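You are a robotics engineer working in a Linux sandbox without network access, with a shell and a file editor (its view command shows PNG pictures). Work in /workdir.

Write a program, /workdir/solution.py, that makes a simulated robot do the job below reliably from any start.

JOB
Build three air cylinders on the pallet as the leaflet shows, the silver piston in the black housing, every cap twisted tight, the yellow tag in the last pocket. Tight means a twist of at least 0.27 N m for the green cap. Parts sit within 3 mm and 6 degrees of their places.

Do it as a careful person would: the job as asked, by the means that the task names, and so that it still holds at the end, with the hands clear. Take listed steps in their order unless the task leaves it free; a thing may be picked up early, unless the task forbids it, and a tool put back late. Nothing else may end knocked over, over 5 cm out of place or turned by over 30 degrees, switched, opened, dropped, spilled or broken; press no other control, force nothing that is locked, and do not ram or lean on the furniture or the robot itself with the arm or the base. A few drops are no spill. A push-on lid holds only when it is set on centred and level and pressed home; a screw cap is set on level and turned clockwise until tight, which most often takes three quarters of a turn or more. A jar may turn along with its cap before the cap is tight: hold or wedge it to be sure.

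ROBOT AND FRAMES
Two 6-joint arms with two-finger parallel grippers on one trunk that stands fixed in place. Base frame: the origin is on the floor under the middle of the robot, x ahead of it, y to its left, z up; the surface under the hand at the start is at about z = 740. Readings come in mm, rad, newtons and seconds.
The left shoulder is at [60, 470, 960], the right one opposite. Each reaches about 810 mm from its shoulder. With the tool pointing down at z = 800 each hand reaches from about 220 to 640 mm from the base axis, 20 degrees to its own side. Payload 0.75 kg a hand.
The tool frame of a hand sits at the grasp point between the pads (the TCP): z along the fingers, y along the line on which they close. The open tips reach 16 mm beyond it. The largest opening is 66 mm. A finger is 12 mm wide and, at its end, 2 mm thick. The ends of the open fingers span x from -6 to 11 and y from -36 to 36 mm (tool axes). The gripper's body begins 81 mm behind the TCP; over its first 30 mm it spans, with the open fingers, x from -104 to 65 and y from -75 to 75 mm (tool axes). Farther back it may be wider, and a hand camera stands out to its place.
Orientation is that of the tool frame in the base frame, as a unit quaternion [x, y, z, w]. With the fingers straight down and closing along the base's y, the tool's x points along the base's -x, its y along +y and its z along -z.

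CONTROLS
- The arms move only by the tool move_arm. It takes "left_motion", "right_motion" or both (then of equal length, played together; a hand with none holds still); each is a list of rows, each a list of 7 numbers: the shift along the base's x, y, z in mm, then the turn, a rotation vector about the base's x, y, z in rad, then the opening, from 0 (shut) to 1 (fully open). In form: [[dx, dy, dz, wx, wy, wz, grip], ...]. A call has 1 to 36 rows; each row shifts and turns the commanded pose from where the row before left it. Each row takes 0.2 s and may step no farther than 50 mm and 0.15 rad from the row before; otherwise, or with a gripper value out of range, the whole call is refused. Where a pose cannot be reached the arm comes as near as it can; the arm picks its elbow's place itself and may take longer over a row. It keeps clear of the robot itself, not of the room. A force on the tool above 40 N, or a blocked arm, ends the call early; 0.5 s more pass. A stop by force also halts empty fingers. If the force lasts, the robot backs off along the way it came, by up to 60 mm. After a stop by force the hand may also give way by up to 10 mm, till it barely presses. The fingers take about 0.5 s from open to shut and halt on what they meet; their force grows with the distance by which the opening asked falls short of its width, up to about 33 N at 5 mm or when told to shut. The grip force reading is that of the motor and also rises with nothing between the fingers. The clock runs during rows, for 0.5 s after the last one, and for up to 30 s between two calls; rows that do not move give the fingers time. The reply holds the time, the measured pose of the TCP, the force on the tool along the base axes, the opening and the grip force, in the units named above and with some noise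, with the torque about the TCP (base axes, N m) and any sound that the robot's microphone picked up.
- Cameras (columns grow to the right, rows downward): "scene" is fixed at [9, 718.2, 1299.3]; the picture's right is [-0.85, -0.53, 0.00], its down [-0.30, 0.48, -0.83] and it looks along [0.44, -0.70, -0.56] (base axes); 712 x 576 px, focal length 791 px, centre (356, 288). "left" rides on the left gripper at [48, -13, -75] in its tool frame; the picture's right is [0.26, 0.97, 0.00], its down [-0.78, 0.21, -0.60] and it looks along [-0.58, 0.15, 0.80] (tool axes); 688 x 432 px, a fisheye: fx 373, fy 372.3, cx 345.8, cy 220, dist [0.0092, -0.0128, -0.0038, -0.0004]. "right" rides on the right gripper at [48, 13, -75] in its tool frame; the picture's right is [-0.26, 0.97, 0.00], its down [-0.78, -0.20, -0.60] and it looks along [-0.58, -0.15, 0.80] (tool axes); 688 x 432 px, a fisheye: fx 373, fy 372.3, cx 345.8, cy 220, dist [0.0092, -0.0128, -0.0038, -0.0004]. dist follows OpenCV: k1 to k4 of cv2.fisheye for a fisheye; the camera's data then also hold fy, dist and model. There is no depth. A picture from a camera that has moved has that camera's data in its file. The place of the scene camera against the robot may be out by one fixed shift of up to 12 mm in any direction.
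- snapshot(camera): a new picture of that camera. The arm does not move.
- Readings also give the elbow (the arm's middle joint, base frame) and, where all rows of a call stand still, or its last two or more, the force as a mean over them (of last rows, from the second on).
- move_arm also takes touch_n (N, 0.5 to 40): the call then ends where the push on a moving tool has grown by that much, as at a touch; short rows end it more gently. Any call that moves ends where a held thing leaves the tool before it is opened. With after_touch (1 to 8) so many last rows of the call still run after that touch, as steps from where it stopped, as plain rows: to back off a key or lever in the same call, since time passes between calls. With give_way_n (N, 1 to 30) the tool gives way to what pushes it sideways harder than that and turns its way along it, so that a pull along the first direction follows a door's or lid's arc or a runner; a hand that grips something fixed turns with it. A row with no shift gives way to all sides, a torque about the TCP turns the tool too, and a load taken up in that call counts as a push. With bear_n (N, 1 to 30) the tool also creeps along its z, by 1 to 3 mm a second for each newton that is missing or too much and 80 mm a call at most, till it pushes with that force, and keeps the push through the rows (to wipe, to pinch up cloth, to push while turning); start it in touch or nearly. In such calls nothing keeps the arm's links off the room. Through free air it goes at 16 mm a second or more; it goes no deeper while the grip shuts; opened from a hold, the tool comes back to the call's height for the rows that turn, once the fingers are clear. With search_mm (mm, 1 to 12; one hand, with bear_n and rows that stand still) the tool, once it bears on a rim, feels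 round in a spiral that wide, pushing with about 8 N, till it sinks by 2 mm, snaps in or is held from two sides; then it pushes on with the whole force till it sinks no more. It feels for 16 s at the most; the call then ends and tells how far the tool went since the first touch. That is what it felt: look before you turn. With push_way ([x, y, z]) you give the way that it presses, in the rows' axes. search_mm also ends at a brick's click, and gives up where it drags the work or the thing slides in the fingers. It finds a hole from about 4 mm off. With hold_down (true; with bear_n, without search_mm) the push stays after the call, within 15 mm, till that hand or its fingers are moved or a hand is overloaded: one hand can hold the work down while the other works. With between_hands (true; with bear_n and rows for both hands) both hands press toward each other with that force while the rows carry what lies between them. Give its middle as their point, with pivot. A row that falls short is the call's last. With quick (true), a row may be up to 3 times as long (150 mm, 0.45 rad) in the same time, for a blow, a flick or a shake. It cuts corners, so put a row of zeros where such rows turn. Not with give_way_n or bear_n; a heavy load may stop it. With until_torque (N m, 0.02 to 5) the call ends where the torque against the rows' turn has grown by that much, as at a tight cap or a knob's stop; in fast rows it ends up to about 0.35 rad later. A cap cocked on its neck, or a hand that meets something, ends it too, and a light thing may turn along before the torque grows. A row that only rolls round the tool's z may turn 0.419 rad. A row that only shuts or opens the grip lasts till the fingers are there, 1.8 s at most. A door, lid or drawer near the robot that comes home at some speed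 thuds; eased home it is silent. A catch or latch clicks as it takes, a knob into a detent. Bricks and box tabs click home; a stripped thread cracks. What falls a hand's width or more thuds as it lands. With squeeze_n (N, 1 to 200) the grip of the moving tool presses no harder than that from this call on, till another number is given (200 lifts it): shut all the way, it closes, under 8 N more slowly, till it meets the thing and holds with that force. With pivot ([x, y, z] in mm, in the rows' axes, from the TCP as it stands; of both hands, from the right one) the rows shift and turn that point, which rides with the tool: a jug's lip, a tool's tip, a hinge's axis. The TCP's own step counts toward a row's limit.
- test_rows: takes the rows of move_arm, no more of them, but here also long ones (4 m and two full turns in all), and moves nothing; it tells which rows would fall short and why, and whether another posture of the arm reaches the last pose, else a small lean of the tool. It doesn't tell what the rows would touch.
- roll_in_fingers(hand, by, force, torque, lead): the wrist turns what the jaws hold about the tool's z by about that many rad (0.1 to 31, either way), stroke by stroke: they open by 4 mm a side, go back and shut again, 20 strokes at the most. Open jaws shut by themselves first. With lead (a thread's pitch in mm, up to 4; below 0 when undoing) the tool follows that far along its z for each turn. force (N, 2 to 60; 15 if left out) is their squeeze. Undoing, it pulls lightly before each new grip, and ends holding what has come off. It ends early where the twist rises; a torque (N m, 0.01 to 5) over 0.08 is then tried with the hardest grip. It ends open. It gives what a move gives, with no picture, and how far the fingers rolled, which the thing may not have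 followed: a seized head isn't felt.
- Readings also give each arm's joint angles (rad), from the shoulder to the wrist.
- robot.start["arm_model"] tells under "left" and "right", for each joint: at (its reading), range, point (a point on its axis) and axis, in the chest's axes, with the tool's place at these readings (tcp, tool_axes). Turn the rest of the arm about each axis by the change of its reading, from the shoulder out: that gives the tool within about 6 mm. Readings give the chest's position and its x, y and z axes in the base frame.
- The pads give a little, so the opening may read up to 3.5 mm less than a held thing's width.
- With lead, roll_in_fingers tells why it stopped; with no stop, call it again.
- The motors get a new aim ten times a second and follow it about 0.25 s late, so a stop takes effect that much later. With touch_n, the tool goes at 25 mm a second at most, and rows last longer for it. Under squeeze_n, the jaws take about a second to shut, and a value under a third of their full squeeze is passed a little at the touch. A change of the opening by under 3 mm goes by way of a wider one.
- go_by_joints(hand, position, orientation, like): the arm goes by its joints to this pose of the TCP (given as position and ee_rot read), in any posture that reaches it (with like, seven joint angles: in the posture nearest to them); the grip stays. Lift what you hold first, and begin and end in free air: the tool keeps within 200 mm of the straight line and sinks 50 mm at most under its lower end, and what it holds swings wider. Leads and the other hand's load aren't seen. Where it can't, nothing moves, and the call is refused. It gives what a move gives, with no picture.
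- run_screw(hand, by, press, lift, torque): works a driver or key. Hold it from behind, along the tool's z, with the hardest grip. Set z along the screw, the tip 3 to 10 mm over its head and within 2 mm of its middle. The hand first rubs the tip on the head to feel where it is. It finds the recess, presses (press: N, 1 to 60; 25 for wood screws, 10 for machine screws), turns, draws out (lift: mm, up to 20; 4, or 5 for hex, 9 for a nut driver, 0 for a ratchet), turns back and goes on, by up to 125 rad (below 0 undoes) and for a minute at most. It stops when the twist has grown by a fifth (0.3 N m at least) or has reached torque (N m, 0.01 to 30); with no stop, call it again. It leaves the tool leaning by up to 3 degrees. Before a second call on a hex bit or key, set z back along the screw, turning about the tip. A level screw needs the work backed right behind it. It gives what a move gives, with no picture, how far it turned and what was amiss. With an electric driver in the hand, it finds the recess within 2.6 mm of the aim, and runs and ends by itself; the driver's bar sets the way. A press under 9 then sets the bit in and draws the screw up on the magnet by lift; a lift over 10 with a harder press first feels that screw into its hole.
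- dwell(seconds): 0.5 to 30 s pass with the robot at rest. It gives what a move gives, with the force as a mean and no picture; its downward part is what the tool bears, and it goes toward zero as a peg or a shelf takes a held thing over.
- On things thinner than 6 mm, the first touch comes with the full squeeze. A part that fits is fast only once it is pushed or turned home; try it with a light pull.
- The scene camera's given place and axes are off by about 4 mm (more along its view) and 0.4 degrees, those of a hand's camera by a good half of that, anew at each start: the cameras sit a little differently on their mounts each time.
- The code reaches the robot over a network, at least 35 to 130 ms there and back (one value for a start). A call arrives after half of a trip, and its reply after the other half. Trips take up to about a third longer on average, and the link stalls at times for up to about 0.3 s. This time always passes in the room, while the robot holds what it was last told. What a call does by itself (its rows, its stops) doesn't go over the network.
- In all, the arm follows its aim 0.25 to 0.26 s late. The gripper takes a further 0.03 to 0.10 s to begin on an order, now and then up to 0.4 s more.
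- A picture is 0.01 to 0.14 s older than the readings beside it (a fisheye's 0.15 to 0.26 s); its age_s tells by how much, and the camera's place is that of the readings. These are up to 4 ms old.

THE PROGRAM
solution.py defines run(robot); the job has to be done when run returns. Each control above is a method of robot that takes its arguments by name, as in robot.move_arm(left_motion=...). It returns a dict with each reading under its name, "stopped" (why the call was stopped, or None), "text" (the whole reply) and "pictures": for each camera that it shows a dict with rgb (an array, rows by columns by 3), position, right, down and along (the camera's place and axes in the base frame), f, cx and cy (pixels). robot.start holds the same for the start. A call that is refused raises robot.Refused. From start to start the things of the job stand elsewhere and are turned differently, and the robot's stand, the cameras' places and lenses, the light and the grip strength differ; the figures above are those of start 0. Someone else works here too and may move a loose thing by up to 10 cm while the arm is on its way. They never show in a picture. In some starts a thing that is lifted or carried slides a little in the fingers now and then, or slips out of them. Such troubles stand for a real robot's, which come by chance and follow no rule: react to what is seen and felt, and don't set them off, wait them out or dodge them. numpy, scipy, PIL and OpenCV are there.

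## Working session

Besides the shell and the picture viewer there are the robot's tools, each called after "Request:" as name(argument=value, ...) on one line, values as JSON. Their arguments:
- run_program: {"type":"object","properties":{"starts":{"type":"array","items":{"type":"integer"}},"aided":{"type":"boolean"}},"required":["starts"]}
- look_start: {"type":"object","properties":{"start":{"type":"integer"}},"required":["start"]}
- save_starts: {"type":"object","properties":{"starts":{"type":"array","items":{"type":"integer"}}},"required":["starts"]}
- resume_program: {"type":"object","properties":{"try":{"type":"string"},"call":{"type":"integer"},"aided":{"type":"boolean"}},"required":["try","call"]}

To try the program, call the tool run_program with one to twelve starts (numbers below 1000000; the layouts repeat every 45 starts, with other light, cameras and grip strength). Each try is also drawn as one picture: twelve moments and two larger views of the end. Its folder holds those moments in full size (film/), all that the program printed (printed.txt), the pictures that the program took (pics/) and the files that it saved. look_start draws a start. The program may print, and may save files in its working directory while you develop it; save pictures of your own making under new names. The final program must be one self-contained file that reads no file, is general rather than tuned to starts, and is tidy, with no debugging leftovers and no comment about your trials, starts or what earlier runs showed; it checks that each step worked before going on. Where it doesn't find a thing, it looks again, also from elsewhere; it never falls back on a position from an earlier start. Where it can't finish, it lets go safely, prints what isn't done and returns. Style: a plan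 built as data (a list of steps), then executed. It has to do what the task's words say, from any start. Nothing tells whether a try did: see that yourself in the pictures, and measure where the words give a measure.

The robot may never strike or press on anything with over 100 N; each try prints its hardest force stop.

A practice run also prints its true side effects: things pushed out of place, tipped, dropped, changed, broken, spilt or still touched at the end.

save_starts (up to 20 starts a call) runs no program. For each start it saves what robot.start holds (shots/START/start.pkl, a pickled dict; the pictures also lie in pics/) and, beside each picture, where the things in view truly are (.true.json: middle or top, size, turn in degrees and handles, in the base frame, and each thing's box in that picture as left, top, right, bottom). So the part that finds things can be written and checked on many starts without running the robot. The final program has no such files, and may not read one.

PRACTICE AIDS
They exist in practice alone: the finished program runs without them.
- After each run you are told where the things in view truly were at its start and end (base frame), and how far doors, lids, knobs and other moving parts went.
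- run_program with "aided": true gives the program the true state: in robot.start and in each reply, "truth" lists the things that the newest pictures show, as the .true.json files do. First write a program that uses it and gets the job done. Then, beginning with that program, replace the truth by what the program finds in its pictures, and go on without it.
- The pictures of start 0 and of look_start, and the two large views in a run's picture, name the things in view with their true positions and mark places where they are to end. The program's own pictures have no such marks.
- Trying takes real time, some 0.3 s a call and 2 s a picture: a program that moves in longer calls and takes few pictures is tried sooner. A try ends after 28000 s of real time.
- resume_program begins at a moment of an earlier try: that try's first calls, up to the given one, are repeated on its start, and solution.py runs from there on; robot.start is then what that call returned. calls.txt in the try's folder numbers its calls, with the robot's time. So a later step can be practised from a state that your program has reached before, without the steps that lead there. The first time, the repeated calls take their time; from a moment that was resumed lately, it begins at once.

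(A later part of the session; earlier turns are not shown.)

```bash
cd /workdir; ls; wc -l src/*; cat build.sh; cat variants.json; cat dev.py
```

```text
__pycache__
build.sh
dev.py
ds.py
e.py
exp.py
exp10.py
exp14.py
exp16.py
exp17.py
exp24.py
exp25.py
exp26.py
exp28.py
exp34.py
exp37.py
head71.py
kept.pkl
lay.py
lg.sh
lib.py
mont.py
off.py
old
pair.py
pair2.py
pair3.py
pair4.py
pair5.py
pics
replay.py
rp.py
runs
shapefit.py
shots
show.py
solution.py
sp.py
src
src_old1
src_old2
src_old3
src_old4
src_old5
src_old6
st.py
start0
stiff.py
sub.py
t.py
t10.py
t11.py
t12.py
t13.py
t14.py
t15.py
t16.py
t17.py
t2.py
t3.py
t4.py
t5.py
t6.py
t7.py
t8.py
t9.py
tickets
top.py
truth.py
tw.py
v
variants.json
   125 src/a_geometry.py
   247 src/b_view.py
   272 src/c_arm.py
   179 src/d_pallet.py
   279 src/e_parts.py
    53 src/f_room.py
    81 src/g_survey.py
   348 src/h_bench.py
   222 src/i_planner.py
   243 src/j_handling.py
   159 src/k_twist.py
   152 src/l_job.py
  2360 total
#!/bin/bash
# usage: build.sh [extra.py] -> development solution.py = src + extra ; build.sh final -> clean solution.py
cd /workdir
(echo "import sys; sys.path.insert(0,'/workdir'); import dev"; cat src/*.py) > lib.py
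if [ "$1" = final ]; then cat src/*.py | grep -v '#DBG' > solution.py; else cat lib.py $1 > solution.py; fi
["r38",[{"offset":[2.5,3.0]},{},{}]]
"""development harness: records calls, can fast-forward through a recorded try"""
import pickle, glob, os, sys, time, numpy as np, cv2
np.set_printoptions(precision=2,suppress=True,linewidth=200)
_log=None
def log(*a):
    global _log
    if _log is None: _log=open('log.txt','w')
    print(*a,file=_log,flush=True)
def pack(r):
    r=dict(r); r.pop('text',None) if not r.get('stopped') else None
    if r.get('pictures'): r['pictures']={k:{**p,'rgb':cv2.imencode('.png',np.asarray(p['rgb']))[1]} for k,p in r['pictures'].items()}
    return r
def unpack(r):
    r=dict(r); r.setdefault('text','')
    if r.get('pictures'): r['pictures']={k:{**p,'rgb':cv2.imdecode(p['rgb'],1)} for k,p in r['pictures'].items()}
    return r
def records(run):
    out=[]; f=open(f'/workdir/runs/{run}/rec.pkl','rb')
    while True:
        try: out.append(pickle.load(f))
        except Exception: return out
class End(BaseException): pass
class Rec:
    class Refused(Exception): pass
    def __init__(s,robot,replay=None,save=True):
        s.spent={}; s.robot=robot; s.n=0; s.f=open('rec.pkl','wb') if save else None; s.old=[]
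        if robot is not None: s.Refused=robot.Refused
        if replay: s.old=records(replay[0])[:replay[1]+1]; s.start=unpack(s.old[0][2])
        else: s.start=robot.start
        s.last=s.start; s.truth=s.start.get('truth'); s.put('start',{},s.start)
    def put(s,n,k,r):
        if s.f: pickle.dump((n,k,pack(r)),s.f); s.f.flush()
    def __getattr__(s,name):
        def call(**k):
            s.n+=1
            if s.n<len(s.old):
                if s.old[s.n][0]!=name: log('REPLAY MISMATCH',s.n,name,s.old[s.n][0]); raise End()
                r=unpack(s.old[s.n][2]); k=s.old[s.n][1]
            elif s.robot is None: raise End()
            else:
                t0=time.time(); r=getattr(s.robot,name)(**k); s.spent[name]=s.spent.get(name,0)+time.time()-t0
            s.put(name,k,r); s.truth=r.get('truth',s.truth)
            if 'time' in r: s.last=r
            return r
        return call
def ticket(tag):
    """a different small number for each try that runs with this tag"""
    os.makedirs('/workdir/tickets',exist_ok=True)
    for i in range(1000):
        try: os.close(os.open(f'/workdir/tickets/{tag}_{i}',os.O_CREAT|os.O_EXCL)); return i
        except FileExistsError: pass
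STEPS,LAG=24,0.075
R=None; T0=time.time()
def start(robot):
    global R,T0
    T0=time.time(); rp=None
    if os.path.exists('/workdir/replay.txt'): a=open('/workdir/replay.txt').read().split(); rp=(a[0],int(a[1]))
    R=Rec(robot,rp); return R
def n(): return R.n
def clock(): return 'call %d sim %.0f real %.0f'%(R.n,R.last['time'],time.time()-T0)
def sound():
    t=R.last.get('text',''); return [l for l in t.split('\n') if 'sound' in l.lower() or 'heard' in l.lower()] or ''
def near(p,r=25):
    return ' | '.join('%s %s y%s t%s'%(t['name'],[int(x) for x in t['centre']],t.get('yaw'),t.get('tilt')) for t in (R.truth or []) if np.linalg.norm(np.subtract(t['centre'],p))<r and 'holder' not in t['name'])
PEEK=True
def peek(arm):
    if PEEK: R.snapshot(camera=arm.name)
def keep(tag,view,**k):
    """saves a view with its context for offline work"""
    import copy
    v=copy.copy(view); d={a:getattr(v,a) for a in('camera','focal','centre','dist')}; d['rgb']=cv2.imencode('.png',v.rgb)[1]; d['free']=np.packbits(v.free)
    d['tool']=v.camera@np.linalg.inv(v.arm.mount); d['arm']=v.arm.name
    with open('kept.pkl','ab') as f: pickle.dump((tag,R.n,d,k,R.truth),f)

VAR=None
def variant(name):
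    global VAR
    if VAR is None:
        import json; tag,table=json.load(open('/workdir/variants.json')); VAR=table[ticket(tag)%len(table)]; log('VARIANT',VAR)
    return VAR.get(name,0)
def theta(p):
    T=[t for t in (R.truth or []) if np.linalg.norm(np.subtract(t['centre'],p))<45]; h=[t for t in T if 'housing' in t['name']]; c=[t for t in T if 'green' in t['name']]
    if not(h and c): return 'unseen'
    h,c=h[0],c[0]; return 'THETA %.0f dz %.0f tilt %s %s housing yaw %s'%((h['yaw']+60-c['yaw']+30)%120-30,c['centre'][2]-h['centre'][2],h['tilt'],c['tilt'],h['yaw'])
DONE=set(); RNG=np.random.default_rng()
def offset(kind,pocket):
    """a deliberate error at the first try of each piston and spring"""
    if not(kind.drop and variant('offset')) or (kind.name,pocket) in DONE: return 0
    DONE.add((kind.name,pocket)); size=RNG.choice(variant('offset')); a=RNG.uniform(0,2*np.pi); log('OFFSET',kind.name,pocket,size,'%.0f'%np.degrees(a))
    return size*np.array([np.cos(a),np.sin(a),0])
def prepare(builder): pass
```

```bash
cd /workdir; cat src/a_geometry.py src/b_view.py src/c_arm.py
```

```text
"""Builds three air cylinders and sets the data tag on the pallet, in the leaflet's order.

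Lengths are in mm and angles in rad. A pose is a 4 x 4 matrix in the base frame.
"""
import collections
import copy
import functools
import itertools
from dataclasses import dataclass, replace

import cv2
import numpy as np
from scipy import ndimage
from scipy.spatial import ConvexHull
from scipy.spatial.transform import Rotation

# ---------------------------------------------------------------------------- geometry

DEG = np.pi / 180
UP = np.array([0.0, 0.0, 1.0])


def turn(vector):
    return Rotation.from_rotvec(np.array(vector, float)).as_matrix()


def turn_of(matrix):
    return Rotation.from_matrix(matrix).as_rotvec()


def rot_y(angle):
    c, s = np.cos(angle), np.sin(angle)
    return np.array([[c, 0, s], [0, 1, 0], [-s, 0, c]])


def rot_z(angle):
    c, s = np.cos(angle), np.sin(angle)
    return np.array([[c, -s, 0], [s, c, 0], [0, 0, 1]])


def pose(position, axes=np.eye(3)):
    result = np.eye(4)
    result[:3, :3], result[:3, 3] = axes, position
    return result


def inverse(frame):
    return pose(-frame[:3, :3].T @ frame[:3, 3], frame[:3, :3].T)


def carry(frame, points):
    return np.asarray(points, float) @ frame[:3, :3].T + frame[:3, 3]


def nudged(frame, twist):
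    """The frame shifted by twist[:3] and turned about its own origin by twist[3:]."""
    return pose(frame[:3, 3] + twist[:3], turn(twist[3:]) @ frame[:3, :3])


def shifted(frame, shift):
    return pose(frame[:3, 3] + shift, frame[:3, :3])


def spun(frame, centre, angle):
    """The frame turned about the vertical through centre."""
    return pose(centre + rot_z(angle) @ (frame[:3, 3] - centre), rot_z(angle) @ frame[:3, :3])


def twist_between(start, end):
    return np.r_[end[:3, 3] - start[:3, 3], turn_of(end[:3, :3] @ start[:3, :3].T)]


def stretch(start, end, step, swing=0.14):
    """Poses along the straight line from start to end, at most step mm and swing rad apart."""
    twist = twist_between(start, end)
    count = int(max(1, np.ceil(norm(twist[:3]) / step), np.ceil(norm(twist[3:]) / swing)))
    return [nudged(start, twist * k / count) for k in range(1, count + 1)]


def norm(vectors):
    return np.linalg.norm(vectors, axis=-1)


def unit(vectors):
    return vectors / np.maximum(norm(vectors), 1e-9)[..., None]


def wrap(angle, period=2 * np.pi):
    return (angle + period / 2) % period - period / 2


def tilt_of(frame):
    return np.arccos(np.clip(frame[2, 2], -1, 1))


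def yaw_of(frame):
    return np.arctan2(frame[1, 0], frame[0, 0])


def tool_axes(heading, lean):
    """Fingers down and closing level, their tips leaning forward along the heading."""
    return rot_z(heading) @ rot_y(-lean) @ np.diag([-1.0, 1.0, -1.0])


def heading_and_lean(tool):
    heading = np.arctan2(-tool[0, 1], tool[1, 1])
    return heading, np.arctan2(tool[:3, 2] @ rot_z(heading)[:, 0], -tool[2, 2])


class Setback(Exception):
    """A step did not work out and may be tried again."""


def persist(action, tries):
    """Calls the action with the number of the try till it works."""
    for attempt in range(tries):
        try:
            return action(attempt)
        except Setback as reason:
            dev.log(dev.n(), 'RETRY', reason)  #DBG
            if attempt == tries - 1:
                raise
            print(f"{reason}; trying again")


# ---------------------------------------------------------------------------- pictures

class View:
    """A picture with the pose of its camera, and the pixels that the fingers leave free."""

    def __init__(self, picture):
        self.rgb = np.asarray(picture["rgb"])
        axes = np.array([picture["right"], picture["down"], picture["along"]], float).T
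        self.camera = pose(picture["position"], Rotation.from_matrix(axes).as_matrix())
        self.focal = np.array([picture["f"], picture.get("fy", picture["f"])])
        self.centre = np.array([picture["cx"], picture["cy"]])
        self.dist = picture.get("dist")
        self.free = np.ones(self.rgb.shape[:2], bool)
        self.screens = []  # blocks that hide what is behind them
        smooth = cv2.GaussianBlur(self.rgb.astype(np.float32), (0, 0), 0.7)
        self.colour = smooth / np.percentile(smooth.mean(2), 75)

    @property
    def eye(self):
        return self.camera[:3, 3]

    def slopes(self):
        """The change of colour from column to column and from row to row, against the brightness there."""
        return [np.float32(np.gradient(self.colour, axis=axis) / (norm(self.colour) + 0.2)[..., None]) for axis in (1, 0)]

    def bend(self, angle):
        return 1 + angle ** 2 * np.polyval(self.dist[::-1], angle ** 2)

    def project(self, points):
        local = (np.asarray(points, float) - self.eye) @ self.camera[:3, :3]
        if self.dist is None:
            return local[..., :2] / local[..., 2:] * self.focal + self.centre
        radius = norm(local[..., :2]) + 1e-9
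        angle = np.minimum(np.arctan2(radius, local[..., 2]), 1.3)
        return local[..., :2] * (angle * self.bend(angle) / radius)[..., None] * self.focal + self.centre

    def rays(self, pixels):
        flat = (np.asarray(pixels, float) - self.centre) / self.focal
        depth = np.ones(flat.shape[:-1])
        if self.dist is not None:
            angle = radius = norm(flat) + 1e-9
            for _ in range(6):
                angle = radius / self.bend(angle)
            depth = radius / np.tan(angle)
        return unit(np.concatenate([flat, depth[..., None]], -1)) @ self.camera[:3, :3].T

    def on_level(self, pixels, height):
        rays = self.rays(pixels)
        return self.eye + rays * ((height - self.eye[2]) / np.minimum(rays[..., 2], -1e-3))[..., None]

    def shows(self, pixels, border=4):
        rows, columns = self.free.shape
        u, v = np.clip(pixels[..., 0], 0, columns - 1), np.clip(pixels[..., 1], 0, rows - 1)
        inside = (u >= border) & (u < columns - border) & (v >= border) & (v < rows - border)
        return inside & self.free[v.astype(int), u.astype(int)]

    def sees(self, points):
        seen, rays = self.shows(self.project(points)), points - self.eye
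        for block in self.screens:
            level = self.eye + rays * ((block.top - self.eye[2]) / np.minimum(rays[:, 2:], -1e-3))
            seen &= (points[:, 2] > block.top - 2) | (block.aside(level) > 0)
        return seen

    def hide(self, corners, margin=0):
        """Marks the pixels behind the convex body with these corners as hidden."""
        share = np.linspace(0, 1, 7)[:, None, None, None]
        points = (corners[:, None] * share + corners[None] * (1 - share)).reshape(-1, 3)
        hull = cv2.convexHull(np.round(self.project(points)).astype(np.int32))
        hidden = np.zeros(self.free.shape, np.uint8)
        cv2.fillConvexPoly(hidden, hull, 1)
        cv2.polylines(hidden, [hull], True, 1, 2 * margin + 1)
        self.free = self.free & (hidden == 0)

    def drift(self, point, shifts):
        """By how many pixels things near the point move with each of the shifts."""
        return (self.project(point + shifts) - self.project(point))[:, None]

    def pixels_per_mm(self, point):
        return self.focal[0] / norm(point - self.eye)


def sample(image, pixels):
    """The image's values at these pixels, interpolated."""
    flat = pixels.reshape(-1, 2).astype(np.float32)
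    grid = np.pad(flat, ((0, -len(flat) % 1000), (0, 0))).reshape(-1, 1000, 2)
    values = cv2.remap(image, grid, None, cv2.INTER_LINEAR, borderMode=cv2.BORDER_REPLICATE)
    return values.reshape(-1, *image.shape[2:])[:len(flat)].reshape(pixels.shape[:-1] + image.shape[2:])


# An outline is an array of edge points. Each has its place, its direction along the edge, a direction
# across the edge and the change of colour that way, which is zero where it may be any.

GRAIN, TINT_GRAIN = 0.035, 0.01  # the change of light, and of tint, from pixel to pixel on a plain surface
ANY, LIGHT = np.zeros(3), unit(np.ones(3))
RED, GREEN = unit(np.array([1, -0.5, -0.5])), unit(np.array([-0.5, 1, -0.5]))
YELLOW, BRONZE = unit(np.array([0.5, 0.5, -1])), unit(np.array([1, 0, -1.0]))


def circle(radius, height, change, centre=(0, 0), count=48):
    """A level circle, with this change of colour from its inside to its outside."""
    angle = np.linspace(0, 2 * np.pi, count, endpoint=False)
    outward = np.stack([np.cos(angle), np.sin(angle), 0 * angle], 1)
    return np.stack([radius * outward + [*centre, height], np.cross(UP, outward), outward,
                     np.tile(change, (count, 1))], 1)


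def line(start, end, across, change, count):
    start, end = np.array(start, float), np.array(end, float)
    places = start + np.linspace(0.1, 0.9, count)[:, None] * (end - start)
    return np.stack([places, *(np.tile(row, (count, 1)) for row in (unit(end - start), across, change))], 1)


def drum(eye, radius, low, high, change, count=48):
    """The silhouette of an upright cylinder as it is seen from the eye."""
    pieces = []
    for height, way in ((low, -1), (high, 1)):
        rim = circle(radius, height, change, count=count)
        wall_shows = rim[:, 2] @ eye > radius
        rim[:, 2, 2] = way
        pieces.append(rim[wall_shows != (way * (eye[2] - height) > 0)])
    if norm(eye[:2]) > 1.5 * radius:
        for side in (1, -1):
            outward = rot_z(np.arctan2(eye[1], eye[0]) + side * np.arccos(radius / norm(eye[:2])))[:, 0]
            pieces.append(line(radius * outward + low * UP, radius * outward + high * UP, outward, change,
                               int(1 + (high - low) * count / radius / 12)))
    return np.concatenate(pieces)


def crosses(eye, outline, radius, low, high):
    """Which of the outline's lines of sight run through this upright cylinder, before or behind their point."""
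    rays = outline[:, 0] - eye
    ends = np.sort((np.array([low, high]) - eye[2]) / (rays[:, 2:] + 1e-9), 1)
    nearest = np.clip(-(rays[:, :2] @ eye[:2]) / (norm(rays[:, :2]) ** 2 + 1e-9), ends[:, 0], ends[:, 1])
    return norm(eye[:2] + nearest[:, None] * rays[:, :2]) < radius


def projected_outline(view, outline, frame):
    """Places, pixels, pixel normals and changes of colour of the outline's points that the view shows."""
    places = carry(frame, outline[:, 0])
    pixels = view.project(places)
    along = view.project(places + 0.1 * outline[:, 1] @ frame[:3, :3].T) - pixels
    across = view.project(places + 0.1 * outline[:, 2] @ frame[:3, :3].T) - pixels
    normals = unit(along[:, ::-1] * [1, -1])
    normals *= np.sign(np.sum(normals * across, 1))[:, None]
    shown = view.sees(places)
    return places[shown], pixels[shown], normals[shown], outline[shown, 3]


def edge_strength(slope, changes):
    return np.where(changes.any(-1), np.sum(slope * changes, -1), norm(slope))


def nearest_edges(view, pixels, normals, changes, reach):
    """Offset along each normal, and contrast, of the best edge within reach pixels."""
    steps = np.arange(-np.ceil(reach) - 1, np.ceil(reach) + 1.1, 0.5)
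    lanes = pixels[:, None] + normals[:, None] * steps[:, None]
    aside = normals[:, None, ::-1] * [1, -1]
    profile = sum(sample(view.colour, lanes + k * aside) for k in (-1, 0, 1)) / 3
    slope = edge_strength(profile[:, 2:] - profile[:, :-2], changes[:, None])
    before, at, after, steps = slope[:, :-2], slope[:, 1:-1], slope[:, 2:], steps[2:-2]
    peaks = np.where((at >= before) & (at >= after), at, 0) / (norm(profile[:, 2:-2]) + 0.2)
    peaks *= view.shows(lanes[:, 2:-2], 1)
    best = np.argmax(np.sqrt(np.maximum(peaks, 0)) * (1 - 0.4 * (steps / reach) ** 2), 1)
    before, at, after, contrast = (a[np.arange(len(best)), best] for a in (before, at, after, peaks))
    return steps[best] + 0.25 * (before - after) / np.minimum(before - 2 * at + after, -1e-6), contrast


@dataclass
class Fit:
    frame: np.ndarray
    covariance: np.ndarray
    matched: int = 0
    shown: int = 0

    @property
    def share(self):
        return self.matched / max(self.shown, 1)


def spread(*deviations):
    return np.diag(np.square(deviations, dtype=float))


def fit_outline(views, outline_at, expected, covariance, reaches, start=None, faint=0.015, noise=0.8):
    """The pose near the expected one at which the outline lies on the edges of the views.

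    outline_at gives the outline as it is seen from a point of the thing's own frame.
    """
    fit = Fit(expected if start is None else start, covariance)
    prior = np.linalg.inv(covariance)
    for reach in reaches:
        slopes, misses, shown = [np.zeros((0, 6))], [np.zeros(0)], 0
        for view in views:
            outline = outline_at(carry(inverse(fit.frame), view.eye))
            places, pixels, normals, changes = projected_outline(view, outline, fit.frame)
            if len(places):
                offset, strength = nearest_edges(view, pixels, normals, changes, reach)
                slope = np.stack([np.sum((view.project(places + 0.01 * axis) - pixels) * normals, 1)
                                  for axis in np.eye(3)], 1) / 0.01
                slopes.append(np.c_[slope, np.cross(places - fit.frame[:3, 3], slope)][strength > faint])
                misses.append(offset[strength > faint])
                shown += len(places)
        slopes, misses = np.concatenate(slopes), np.concatenate(misses)
        step, so_far = np.zeros(6), twist_between(expected, fit.frame)
        for width in np.array([3, 2, 1.4, 1, 1]) * max(0.5, reach / 6):
            weights = 1 / (1 + ((misses - slopes @ step) / width) ** 2) ** 2 / (noise * max(1, reach / 3)) ** 2
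            information = (slopes.T * weights) @ slopes + prior
            step = np.linalg.solve(information, (slopes.T * weights) @ misses - prior @ so_far)
        matched = int(np.sum(abs(misses - slopes @ step) < 0.8))
        fit = Fit(nudged(fit.frame, step), np.linalg.inv(information), matched, shown)
    return fit


def outline_scores(view, outline_at, frame, shifts):
    """For each shift of the frame, how well the view's edges run along the outline (1 at best, 0 by chance).

    Edges that all run one way count for little. Also gives the share of the outline that the view shows.
    """
    outline = outline_at(carry(inverse(frame), view.eye))
    _, pixels, normals, changes = projected_outline(view, outline, frame)
    if not len(pixels):
        return np.zeros(len(shifts)), 0.0
    pixels = np.float32(pixels) + np.float32(view.drift(frame[:3, 3], shifts))
    known, (u, v) = changes.any(1), np.float32(normals.T)
    changes = np.float32(np.where(known[:, None], changes, LIGHT))
    by_u, by_v = (np.einsum("spc,pc->sp", sample(image, pixels), changes) for image in view.slopes)
    across, along = by_u * u + by_v * v, by_u * v - by_v * u
    grain = np.float32(np.maximum(GRAIN * abs(changes @ LIGHT), TINT_GRAIN))
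    scores = np.where(known, across * abs(across), across ** 2 - along ** 2) / (across ** 2 + along ** 2 + grain ** 2)
< truncated 50 characters >ights in (u * u, v * v, u * v))
    return 2 * np.sqrt(np.maximum(uu * vv - uv ** 2, 0)) * (uu + vv > 0), len(u) / len(outline)


@dataclass(frozen=True)
class Colour:
    """Ranges of the logs of red and of blue over green, and of the brightness against the table's."""
    red: tuple = (-9, 9)
    blue: tuple = (-9, 9)
    light: tuple = (0, 9)

    def covers(self, colours):
        tints = np.log((colours + 0.02) / (colours[..., 1:2] + 0.02))
        values = np.stack([tints[..., 0], tints[..., 2], colours.mean(-1)], -1)
        low, high = np.transpose([self.red, self.blue, self.light])
        return np.all((values > low) & (values < high), -1)

# ---------------------------------------------------------------------------- the arms

UPPER_ARM, FOREARM, HAND, ELBOW_OFFSET = 305.85, 300.0, 199.8, 0.196
JOINT_LOW = np.array([-3.0, -1.75, 0.42, -2.9, 0.2, -2.95])
JOINT_HIGH = np.array([3.0, 1.21, 3.0, 2.9, 2.15, 2.95])
EASY_LOW, EASY_HIGH = np.array([-2.0, -1.2, 1.0, -2.0, 0.7, -2.2]), np.array([2.0, 1.0, 2.8, 2.0, 1.9, 2.2])
EASY_SCALE = np.array([0.4, 0.2, 0.15, 0.4, 0.15, 0.4])
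SHOULDER, ELBOW, WRIST = 1, 2, [3, 4]
# How far each joint trails its command and sags under it, in all postures and for each mm of reach.
PLAY, PLAY_PER_MM = np.array([1.0, 1.7, 6.3, 3.7, 4.5, 2.0]) / 1000, np.array([0, 2.5e-5, 0, 0, 0, 0])
SAG, SAG_PER_MM = np.array([0, 0, 0.010, 0, 0, 0]), np.array([0, 4e-5, 0, 0, 0, 0])
# A dying shake that frees the elbow's and the wrist's joints and leaves them near their command.
SHAKE = np.outer([-30, 20, -14, 9, -5, 0], [0, 0, -0.75, 0.65, 1, 0]) / 1000
MAX_OPENING = 66.0
TIP = np.array([3.6, 0.0, 16.5])

# One finger, from its pad outward: the corners of its body and the lines of its silhouette.
FINGER_BODY = np.array([[8.6, 0, 16.6], [8.6, 2.3, 16.6], [-1.4, -0.3, 16.6], [-1.4, 2.3, 16.6],
                        [17, 0, -25], [16, 18, -20], [-16, 0, -25], [-16, 18, -20]])
FINGER_ROOT = np.array([[15, 0, -24], [16, 18, -22], [-16, 0, -22], [-16, 18, -22], [22, 3, -38], [23, 30, -36],
                        [-24, 0, -58], [-24, 30, -58], [25, 0, -58], [25, 30, -58]])
FINGER_LINES = [([5.22, -0.24, 16.55], [-1.18, -0.26, 16.55], [0, -1, 1], LIGHT, 8),
                ([-1.18, -0.26, 16.55], [-15.9, 3.78, -24.45], [-0.3, -1, 0], LIGHT, 20),
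                ([8.44, 2.22, 16.55], [15.83, 17.14, -19.45], [1, 0.5, 1], LIGHT, 20)]


def on_both_fingers(points, opening):
    return [(np.asarray(points) + [0, opening / 2, 0]) * [1, side, 1] for side in (1, -1)]


def finger_outline(opening):
    outline = np.concatenate([line(*edge) for edge in FINGER_LINES])
    outline[:, 0, 1] += opening / 2
    mirrored = outline.copy()
    mirrored[:, :3, 1] *= -1
    return np.concatenate([outline, mirrored])


class Arm:
    """One arm: its kinematics, its readings and moves that allow for the friction in its joints."""

    def __init__(self, robot, name):
        self.robot, self.name = robot, name
        self.side = 1 if name == "left" else -1
        self.shoulder = np.add(robot.start["chest position"], robot.start["arm_model"][name]["point"][1])
        self.errors = np.zeros(12)
        self.take_reading(robot.start)
        self.mount = inverse(self.read) @ View(robot.start["pictures"][name]).camera
        self.command = self.aim(self.backward(self.read))
        self.grip = min(1.0, self.opening / MAX_OPENING)

    def take_reading(self, reply):
        self.read = pose(reply[self.name + "_position"], Rotation.from_quat(reply[self.name + "_ee_rot"]).as_matrix())
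        self.joints = np.delete(reply[self.name + "_joint angles"], 2)
        self.opening = reply[self.name + "_grip_width"]
        self.force = np.array(reply[self.name + "_force"])
        self.moment = np.array(reply[self.name + "_moment"])

    def forward(self, joints):
        base = rot_z(-self.side * joints[0])
        forearm = base @ rot_y(joints[1] + joints[2])
        wrist = self.shoulder + UPPER_ARM * base @ rot_y(joints[1] + ELBOW_OFFSET)[:, 2] + FOREARM * forearm[:, 2]
        axes = forearm @ rot_z(-self.side * joints[3]) @ rot_y(joints[4]) @ rot_z(-self.side * joints[5])
        return pose(wrist + HAND * axes[:, 2], axes)

    def backward(self, tool):
        """The joints, elbow up, that bring the tool nearest to this pose."""
        wrist = tool[:3, 3] - HAND * tool[:3, 2] - self.shoulder
        bend = np.arccos(np.clip((wrist @ wrist - UPPER_ARM ** 2 - FOREARM ** 2) / (2 * UPPER_ARM * FOREARM), -1, 1))
        swing = np.arctan2(wrist[1], wrist[0])
        raised = np.arctan2(norm(wrist[:2]), wrist[2]) - np.arctan2(FOREARM * np.sin(bend),
                                                                    UPPER_ARM + FOREARM * np.cos(bend))
        rest = (rot_z(swing) @ rot_y(raised + bend)).T @ tool[:3, :3]
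        return np.array([-self.side * swing, raised - ELBOW_OFFSET, bend + ELBOW_OFFSET,
                         -self.side * np.arctan2(rest[1, 2], rest[0, 2]), np.arccos(np.clip(rest[2, 2], -1, 1)),
                         -self.side * np.arctan2(rest[2, 1], -rest[2, 0])])

    def correction(self, joints, errors=None):
        """What turns a read pose into the true one, given the errors of the joints and of the shoulder's seat."""
        errors = self.errors if errors is None else errors
        seat = nudged(pose(self.shoulder), errors[6:]) @ pose(-self.shoulder)
        return seat @ self.forward(joints + errors[:6]) @ inverse(self.forward(joints))

    @property
    def tool(self):
        return self.correction(self.joints) @ self.read

    def as_read(self, tool):
        read = tool
        for _ in range(3):
            read = inverse(self.correction(self.backward(read))) @ tool
        return read

    def strain(self, tool):
        """A cost that grows as the pose stretches the arm out or brings its joints near their ends."""
        joints = self.backward(tool) - self.errors[:6]
        if np.any(joints < JOINT_LOW) or np.any(joints > JOINT_HIGH):
            return np.inf
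        return np.sum((np.maximum(np.maximum(EASY_LOW - joints, joints - EASY_HIGH), 0) / EASY_SCALE) ** 2)

    def bearing(self, point):
        return np.arctan2(point[1] - self.shoulder[1], point[0] - self.shoulder[0])

    def aim(self, joints, way=0.0):
        """The command that brings the arm to these joints, each coming this way (-1 to 1)."""
        reach = norm((self.forward(joints)[:3, 3] - self.shoulder)[:2])
        return self.forward(joints + (PLAY + PLAY_PER_MM * reach) * way - SAG - SAG_PER_MM * reach)

    def send(self, commands, rest=0):
        """Moves the commanded pose through these poses. Returns why it stopped, if it did."""
        rows = []
        for command in commands:
            for passed in stretch(self.command, command, 48.0):
                rows.append([*map(float, twist_between(self.command, passed)), self.grip])
                self.command = passed
        rows += [[0.0] * 6 + [self.grip]] * rest
        for first in range(0, len(rows), 36):
            reply = self.robot.move_arm(**{self.name + "_motion": rows[first:first + 36]})
            for arm in (self, self.other):
                arm.take_reading(reply)
                if reply["stopped"]:
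                    arm.command = arm.aim(arm.backward(arm.read))
            if reply["stopped"]:
                return reply["stopped"]
        return None

    def course(self, path):
        """Commands that lead the joints along the path, first taking up their play wherever they turn round."""
        commands, joints, way = [], self.backward(self.read), None
        for wanted in path:
            before, way = way, np.clip((wanted - joints) / (0.004 if way is None else 0.002), -1, 1)
            if before is None or abs(way - before)[SHOULDER] > 1:
                commands.append(self.aim(joints, way))
            commands.append(self.aim(wanted, way))
            joints = wanted
        return commands

    def drive(self, commands, joints, rest=0, trust=0.6):
        """Sends commands that should end at these joints, and learns from where they really end."""
        stopped = self.send(commands, rest)
        if stopped:
            raise Setback(f"the {self.name} arm was stopped: {stopped}")
        self.command = nudged(self.command, trust * twist_between(self.forward(joints), self.read))

    def joints_along(self, tools, step):
        corners = [self.read] + [self.as_read(tool) for tool in tools]
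        return [self.backward(passed) for start, end in zip(corners, corners[1:])
                for passed in stretch(start, end, step)]

    def move(self, *tools, step=40.0, rest=0, trust=0.6):
        """Goes along straight lines by these true poses, and eases into the last."""
        path = self.joints_along(tools, step)
        before = path[-2] if len(path) > 1 else self.backward(self.read)
        if abs(path[-1] - before).max() > 0.03:
            path.insert(-1, 0.3 * before + 0.7 * path[-1])
        self.drive(self.course(path), path[-1], rest, trust)

    def swing(self, start, end):
        """Joints along the way on which all of them turn evenly, a row apart."""
        frames = [self.forward(joints) for joints in np.linspace(start, end, 9)]
        steps = np.array([twist_between(*pair) for pair in zip(frames, frames[1:])])
        count = 8 * max(norm(steps[:, :3]).max() / 44, norm(steps[:, 3:]).max() / 0.135)
        return list(np.linspace(start, end, int(count) + 2)[1:])

    def follow(self, path, rest=0):
        """Goes along these joints, and eases into the last."""
        before = path[-2] if len(path) > 1 else self.backward(self.read)
        if abs(path[-1] - before).max() > 0.03:
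            path = path[:-1] + [0.3 * before + 0.7 * path[-1], path[-1]]
        self.drive(self.course(path), path[-1], rest)

    def place_of(self, joints, point):
        return carry(self.correction(joints) @ self.forward(joints), point)

    def solve(self, point, target, free):
        """The joints that bring this point of the tool to the target when only the free ones move."""
        joints = self.backward(self.read)
        for _ in range(3):
            place = self.place_of(joints, point)
            slopes = np.stack([self.place_of(joints + 1e-4 * axis, point) - place for axis in np.eye(6)[free]], 1)
            joints[free] += 1e-4 * np.linalg.lstsq(slopes, target - place, rcond=None)[0]
        return joints

    def hover(self, tool, height):
        """The pose from which the shoulder alone brings the tool down by about this height."""
        joints = self.backward(tool)
        joints[SHOULDER] -= height / norm((tool[:3, 3] - self.shoulder)[:2])
        return self.forward(joints)

    def line_up(self, point, target, tolerance, by=SHOULDER, tries=7):
        """Sets the wrist so that the shoulder alone will bring this point of the tool down on the target.

        By the elbow, the point is brought right to the target.
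        """
        for _ in range(tries):
            joints = self.backward(self.read)
            change = (self.solve(point, target, [by, *WRIST]) - joints) * (SHAKE[0] != 0)
            astray = abs(change) * [0, 0, 2 * HAND, HAND, HAND, 0] > tolerance
            if not astray.any() or (by == ELBOW and norm(self.place_of(joints, point) - target) < tolerance):
                return True
            joints += change * astray
            self.drive([self.aim(joints + shake * astray) for shake in SHAKE], joints, trust=0.5)
        return False

    def sink(self, point, height, step=4.0):
        """The joints along which the shoulder alone brings this point of the tool to that height."""
        start, end = self.backward(self.read), self.backward(self.read)
        place = self.place_of(start, point)
        for _ in range(3):
            end[SHOULDER] += (self.place_of(end, point)[2] - height) / norm((place - self.shoulder)[:2])
        return list(np.linspace(start, end, int(np.ceil(abs(place[2] - height) / step)) + 1)[1:])

    def relax(self):
        """Takes the push off the joints, so that none creeps on later."""
        self.send([self.aim(self.backward(self.read))])

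    def want_opening(self, opening):
        self.grip = float(np.clip(opening / MAX_OPENING, 0, 1))

    def set_opening(self, opening):
        self.want_opening(opening)
        self.send([], rest=1)

    def raised(self, tool, height):
        """The pose lifted till the whole hand is above this height, and drawn in if the arm is too short for that."""
        tool = shifted(tool, UP * max(0, height - carry(tool, hand_points(self.side, 66))[:, 2].min()))
        for _ in range(30):
            if self.backward(tool)[ELBOW] > 0.6:
                break
            tool = shifted(tool, -5 * rot_z(self.bearing(tool[:3, 3] - HAND * tool[:3, 2]))[:, 0])
        return tool

    def route(self, goal, height, bow):
        """Joints on the way up to the height, across in a bow toward the robot, and down to the goal."""
        goal = self.as_read(goal)
        start, end = self.raised(self.read, height), self.raised(goal, height)
        swing = self.swing(self.backward(start), self.backward(end))
        bows = bow * np.sin(np.linspace(0, np.pi, len(swing) + 1)[1:])
        legs = (stretch(self.read, start, 35),
                [self.raised(shifted(self.forward(joints), [-back, 0, 0]), height) for joints, back in zip(swing, bows)],
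                stretch(end, goal, 35))
        return [[self.backward(passed) for passed in leg] for leg in legs]

    def look(self):
        """A picture by the hand's camera, with the readings that place it."""
        view = View(self.robot.snapshot(camera=self.name)["pictures"][self.name])
        view.arm, view.joints, view.read, view.opening = self, self.joints, self.read, self.opening
        self.place(view)
        self.hide_fingers(view)
        return view

    def place(self, view):
        view.camera = self.correction(view.joints) @ view.read @ self.mount

    def hide_fingers(self, view):
        view.free = np.ones_like(view.free)
        for body in on_both_fingers(FINGER_BODY, view.opening) + on_both_fingers(FINGER_ROOT, view.opening):
            view.hide(carry(view.camera @ inverse(self.mount), body), margin=4)

    def find_fingers(self, views):
        """Works out how the camera truly sits on the hand from the open fingers in its pictures."""
        view = copy.copy(views[0])
        view.camera, view.free = self.mount, np.ones_like(view.free)
        view.colour = np.max([other.colour for other in views], axis=0)
        fit = fit_outline([view], lambda eye: finger_outline(view.opening), np.eye(4),
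                          spread(3, 3, 3, 0.003, 0.003, 0.003), (30, 20, 12, 7, 4, 3), faint=0.12)
        if fit.share < 0.6:
            raise Setback(f"the {self.name} fingers do not show clearly")
        self.mount = inverse(fit.frame) @ self.mount
        for view in views:
            self.place(view)
            self.hide_fingers(view)
```

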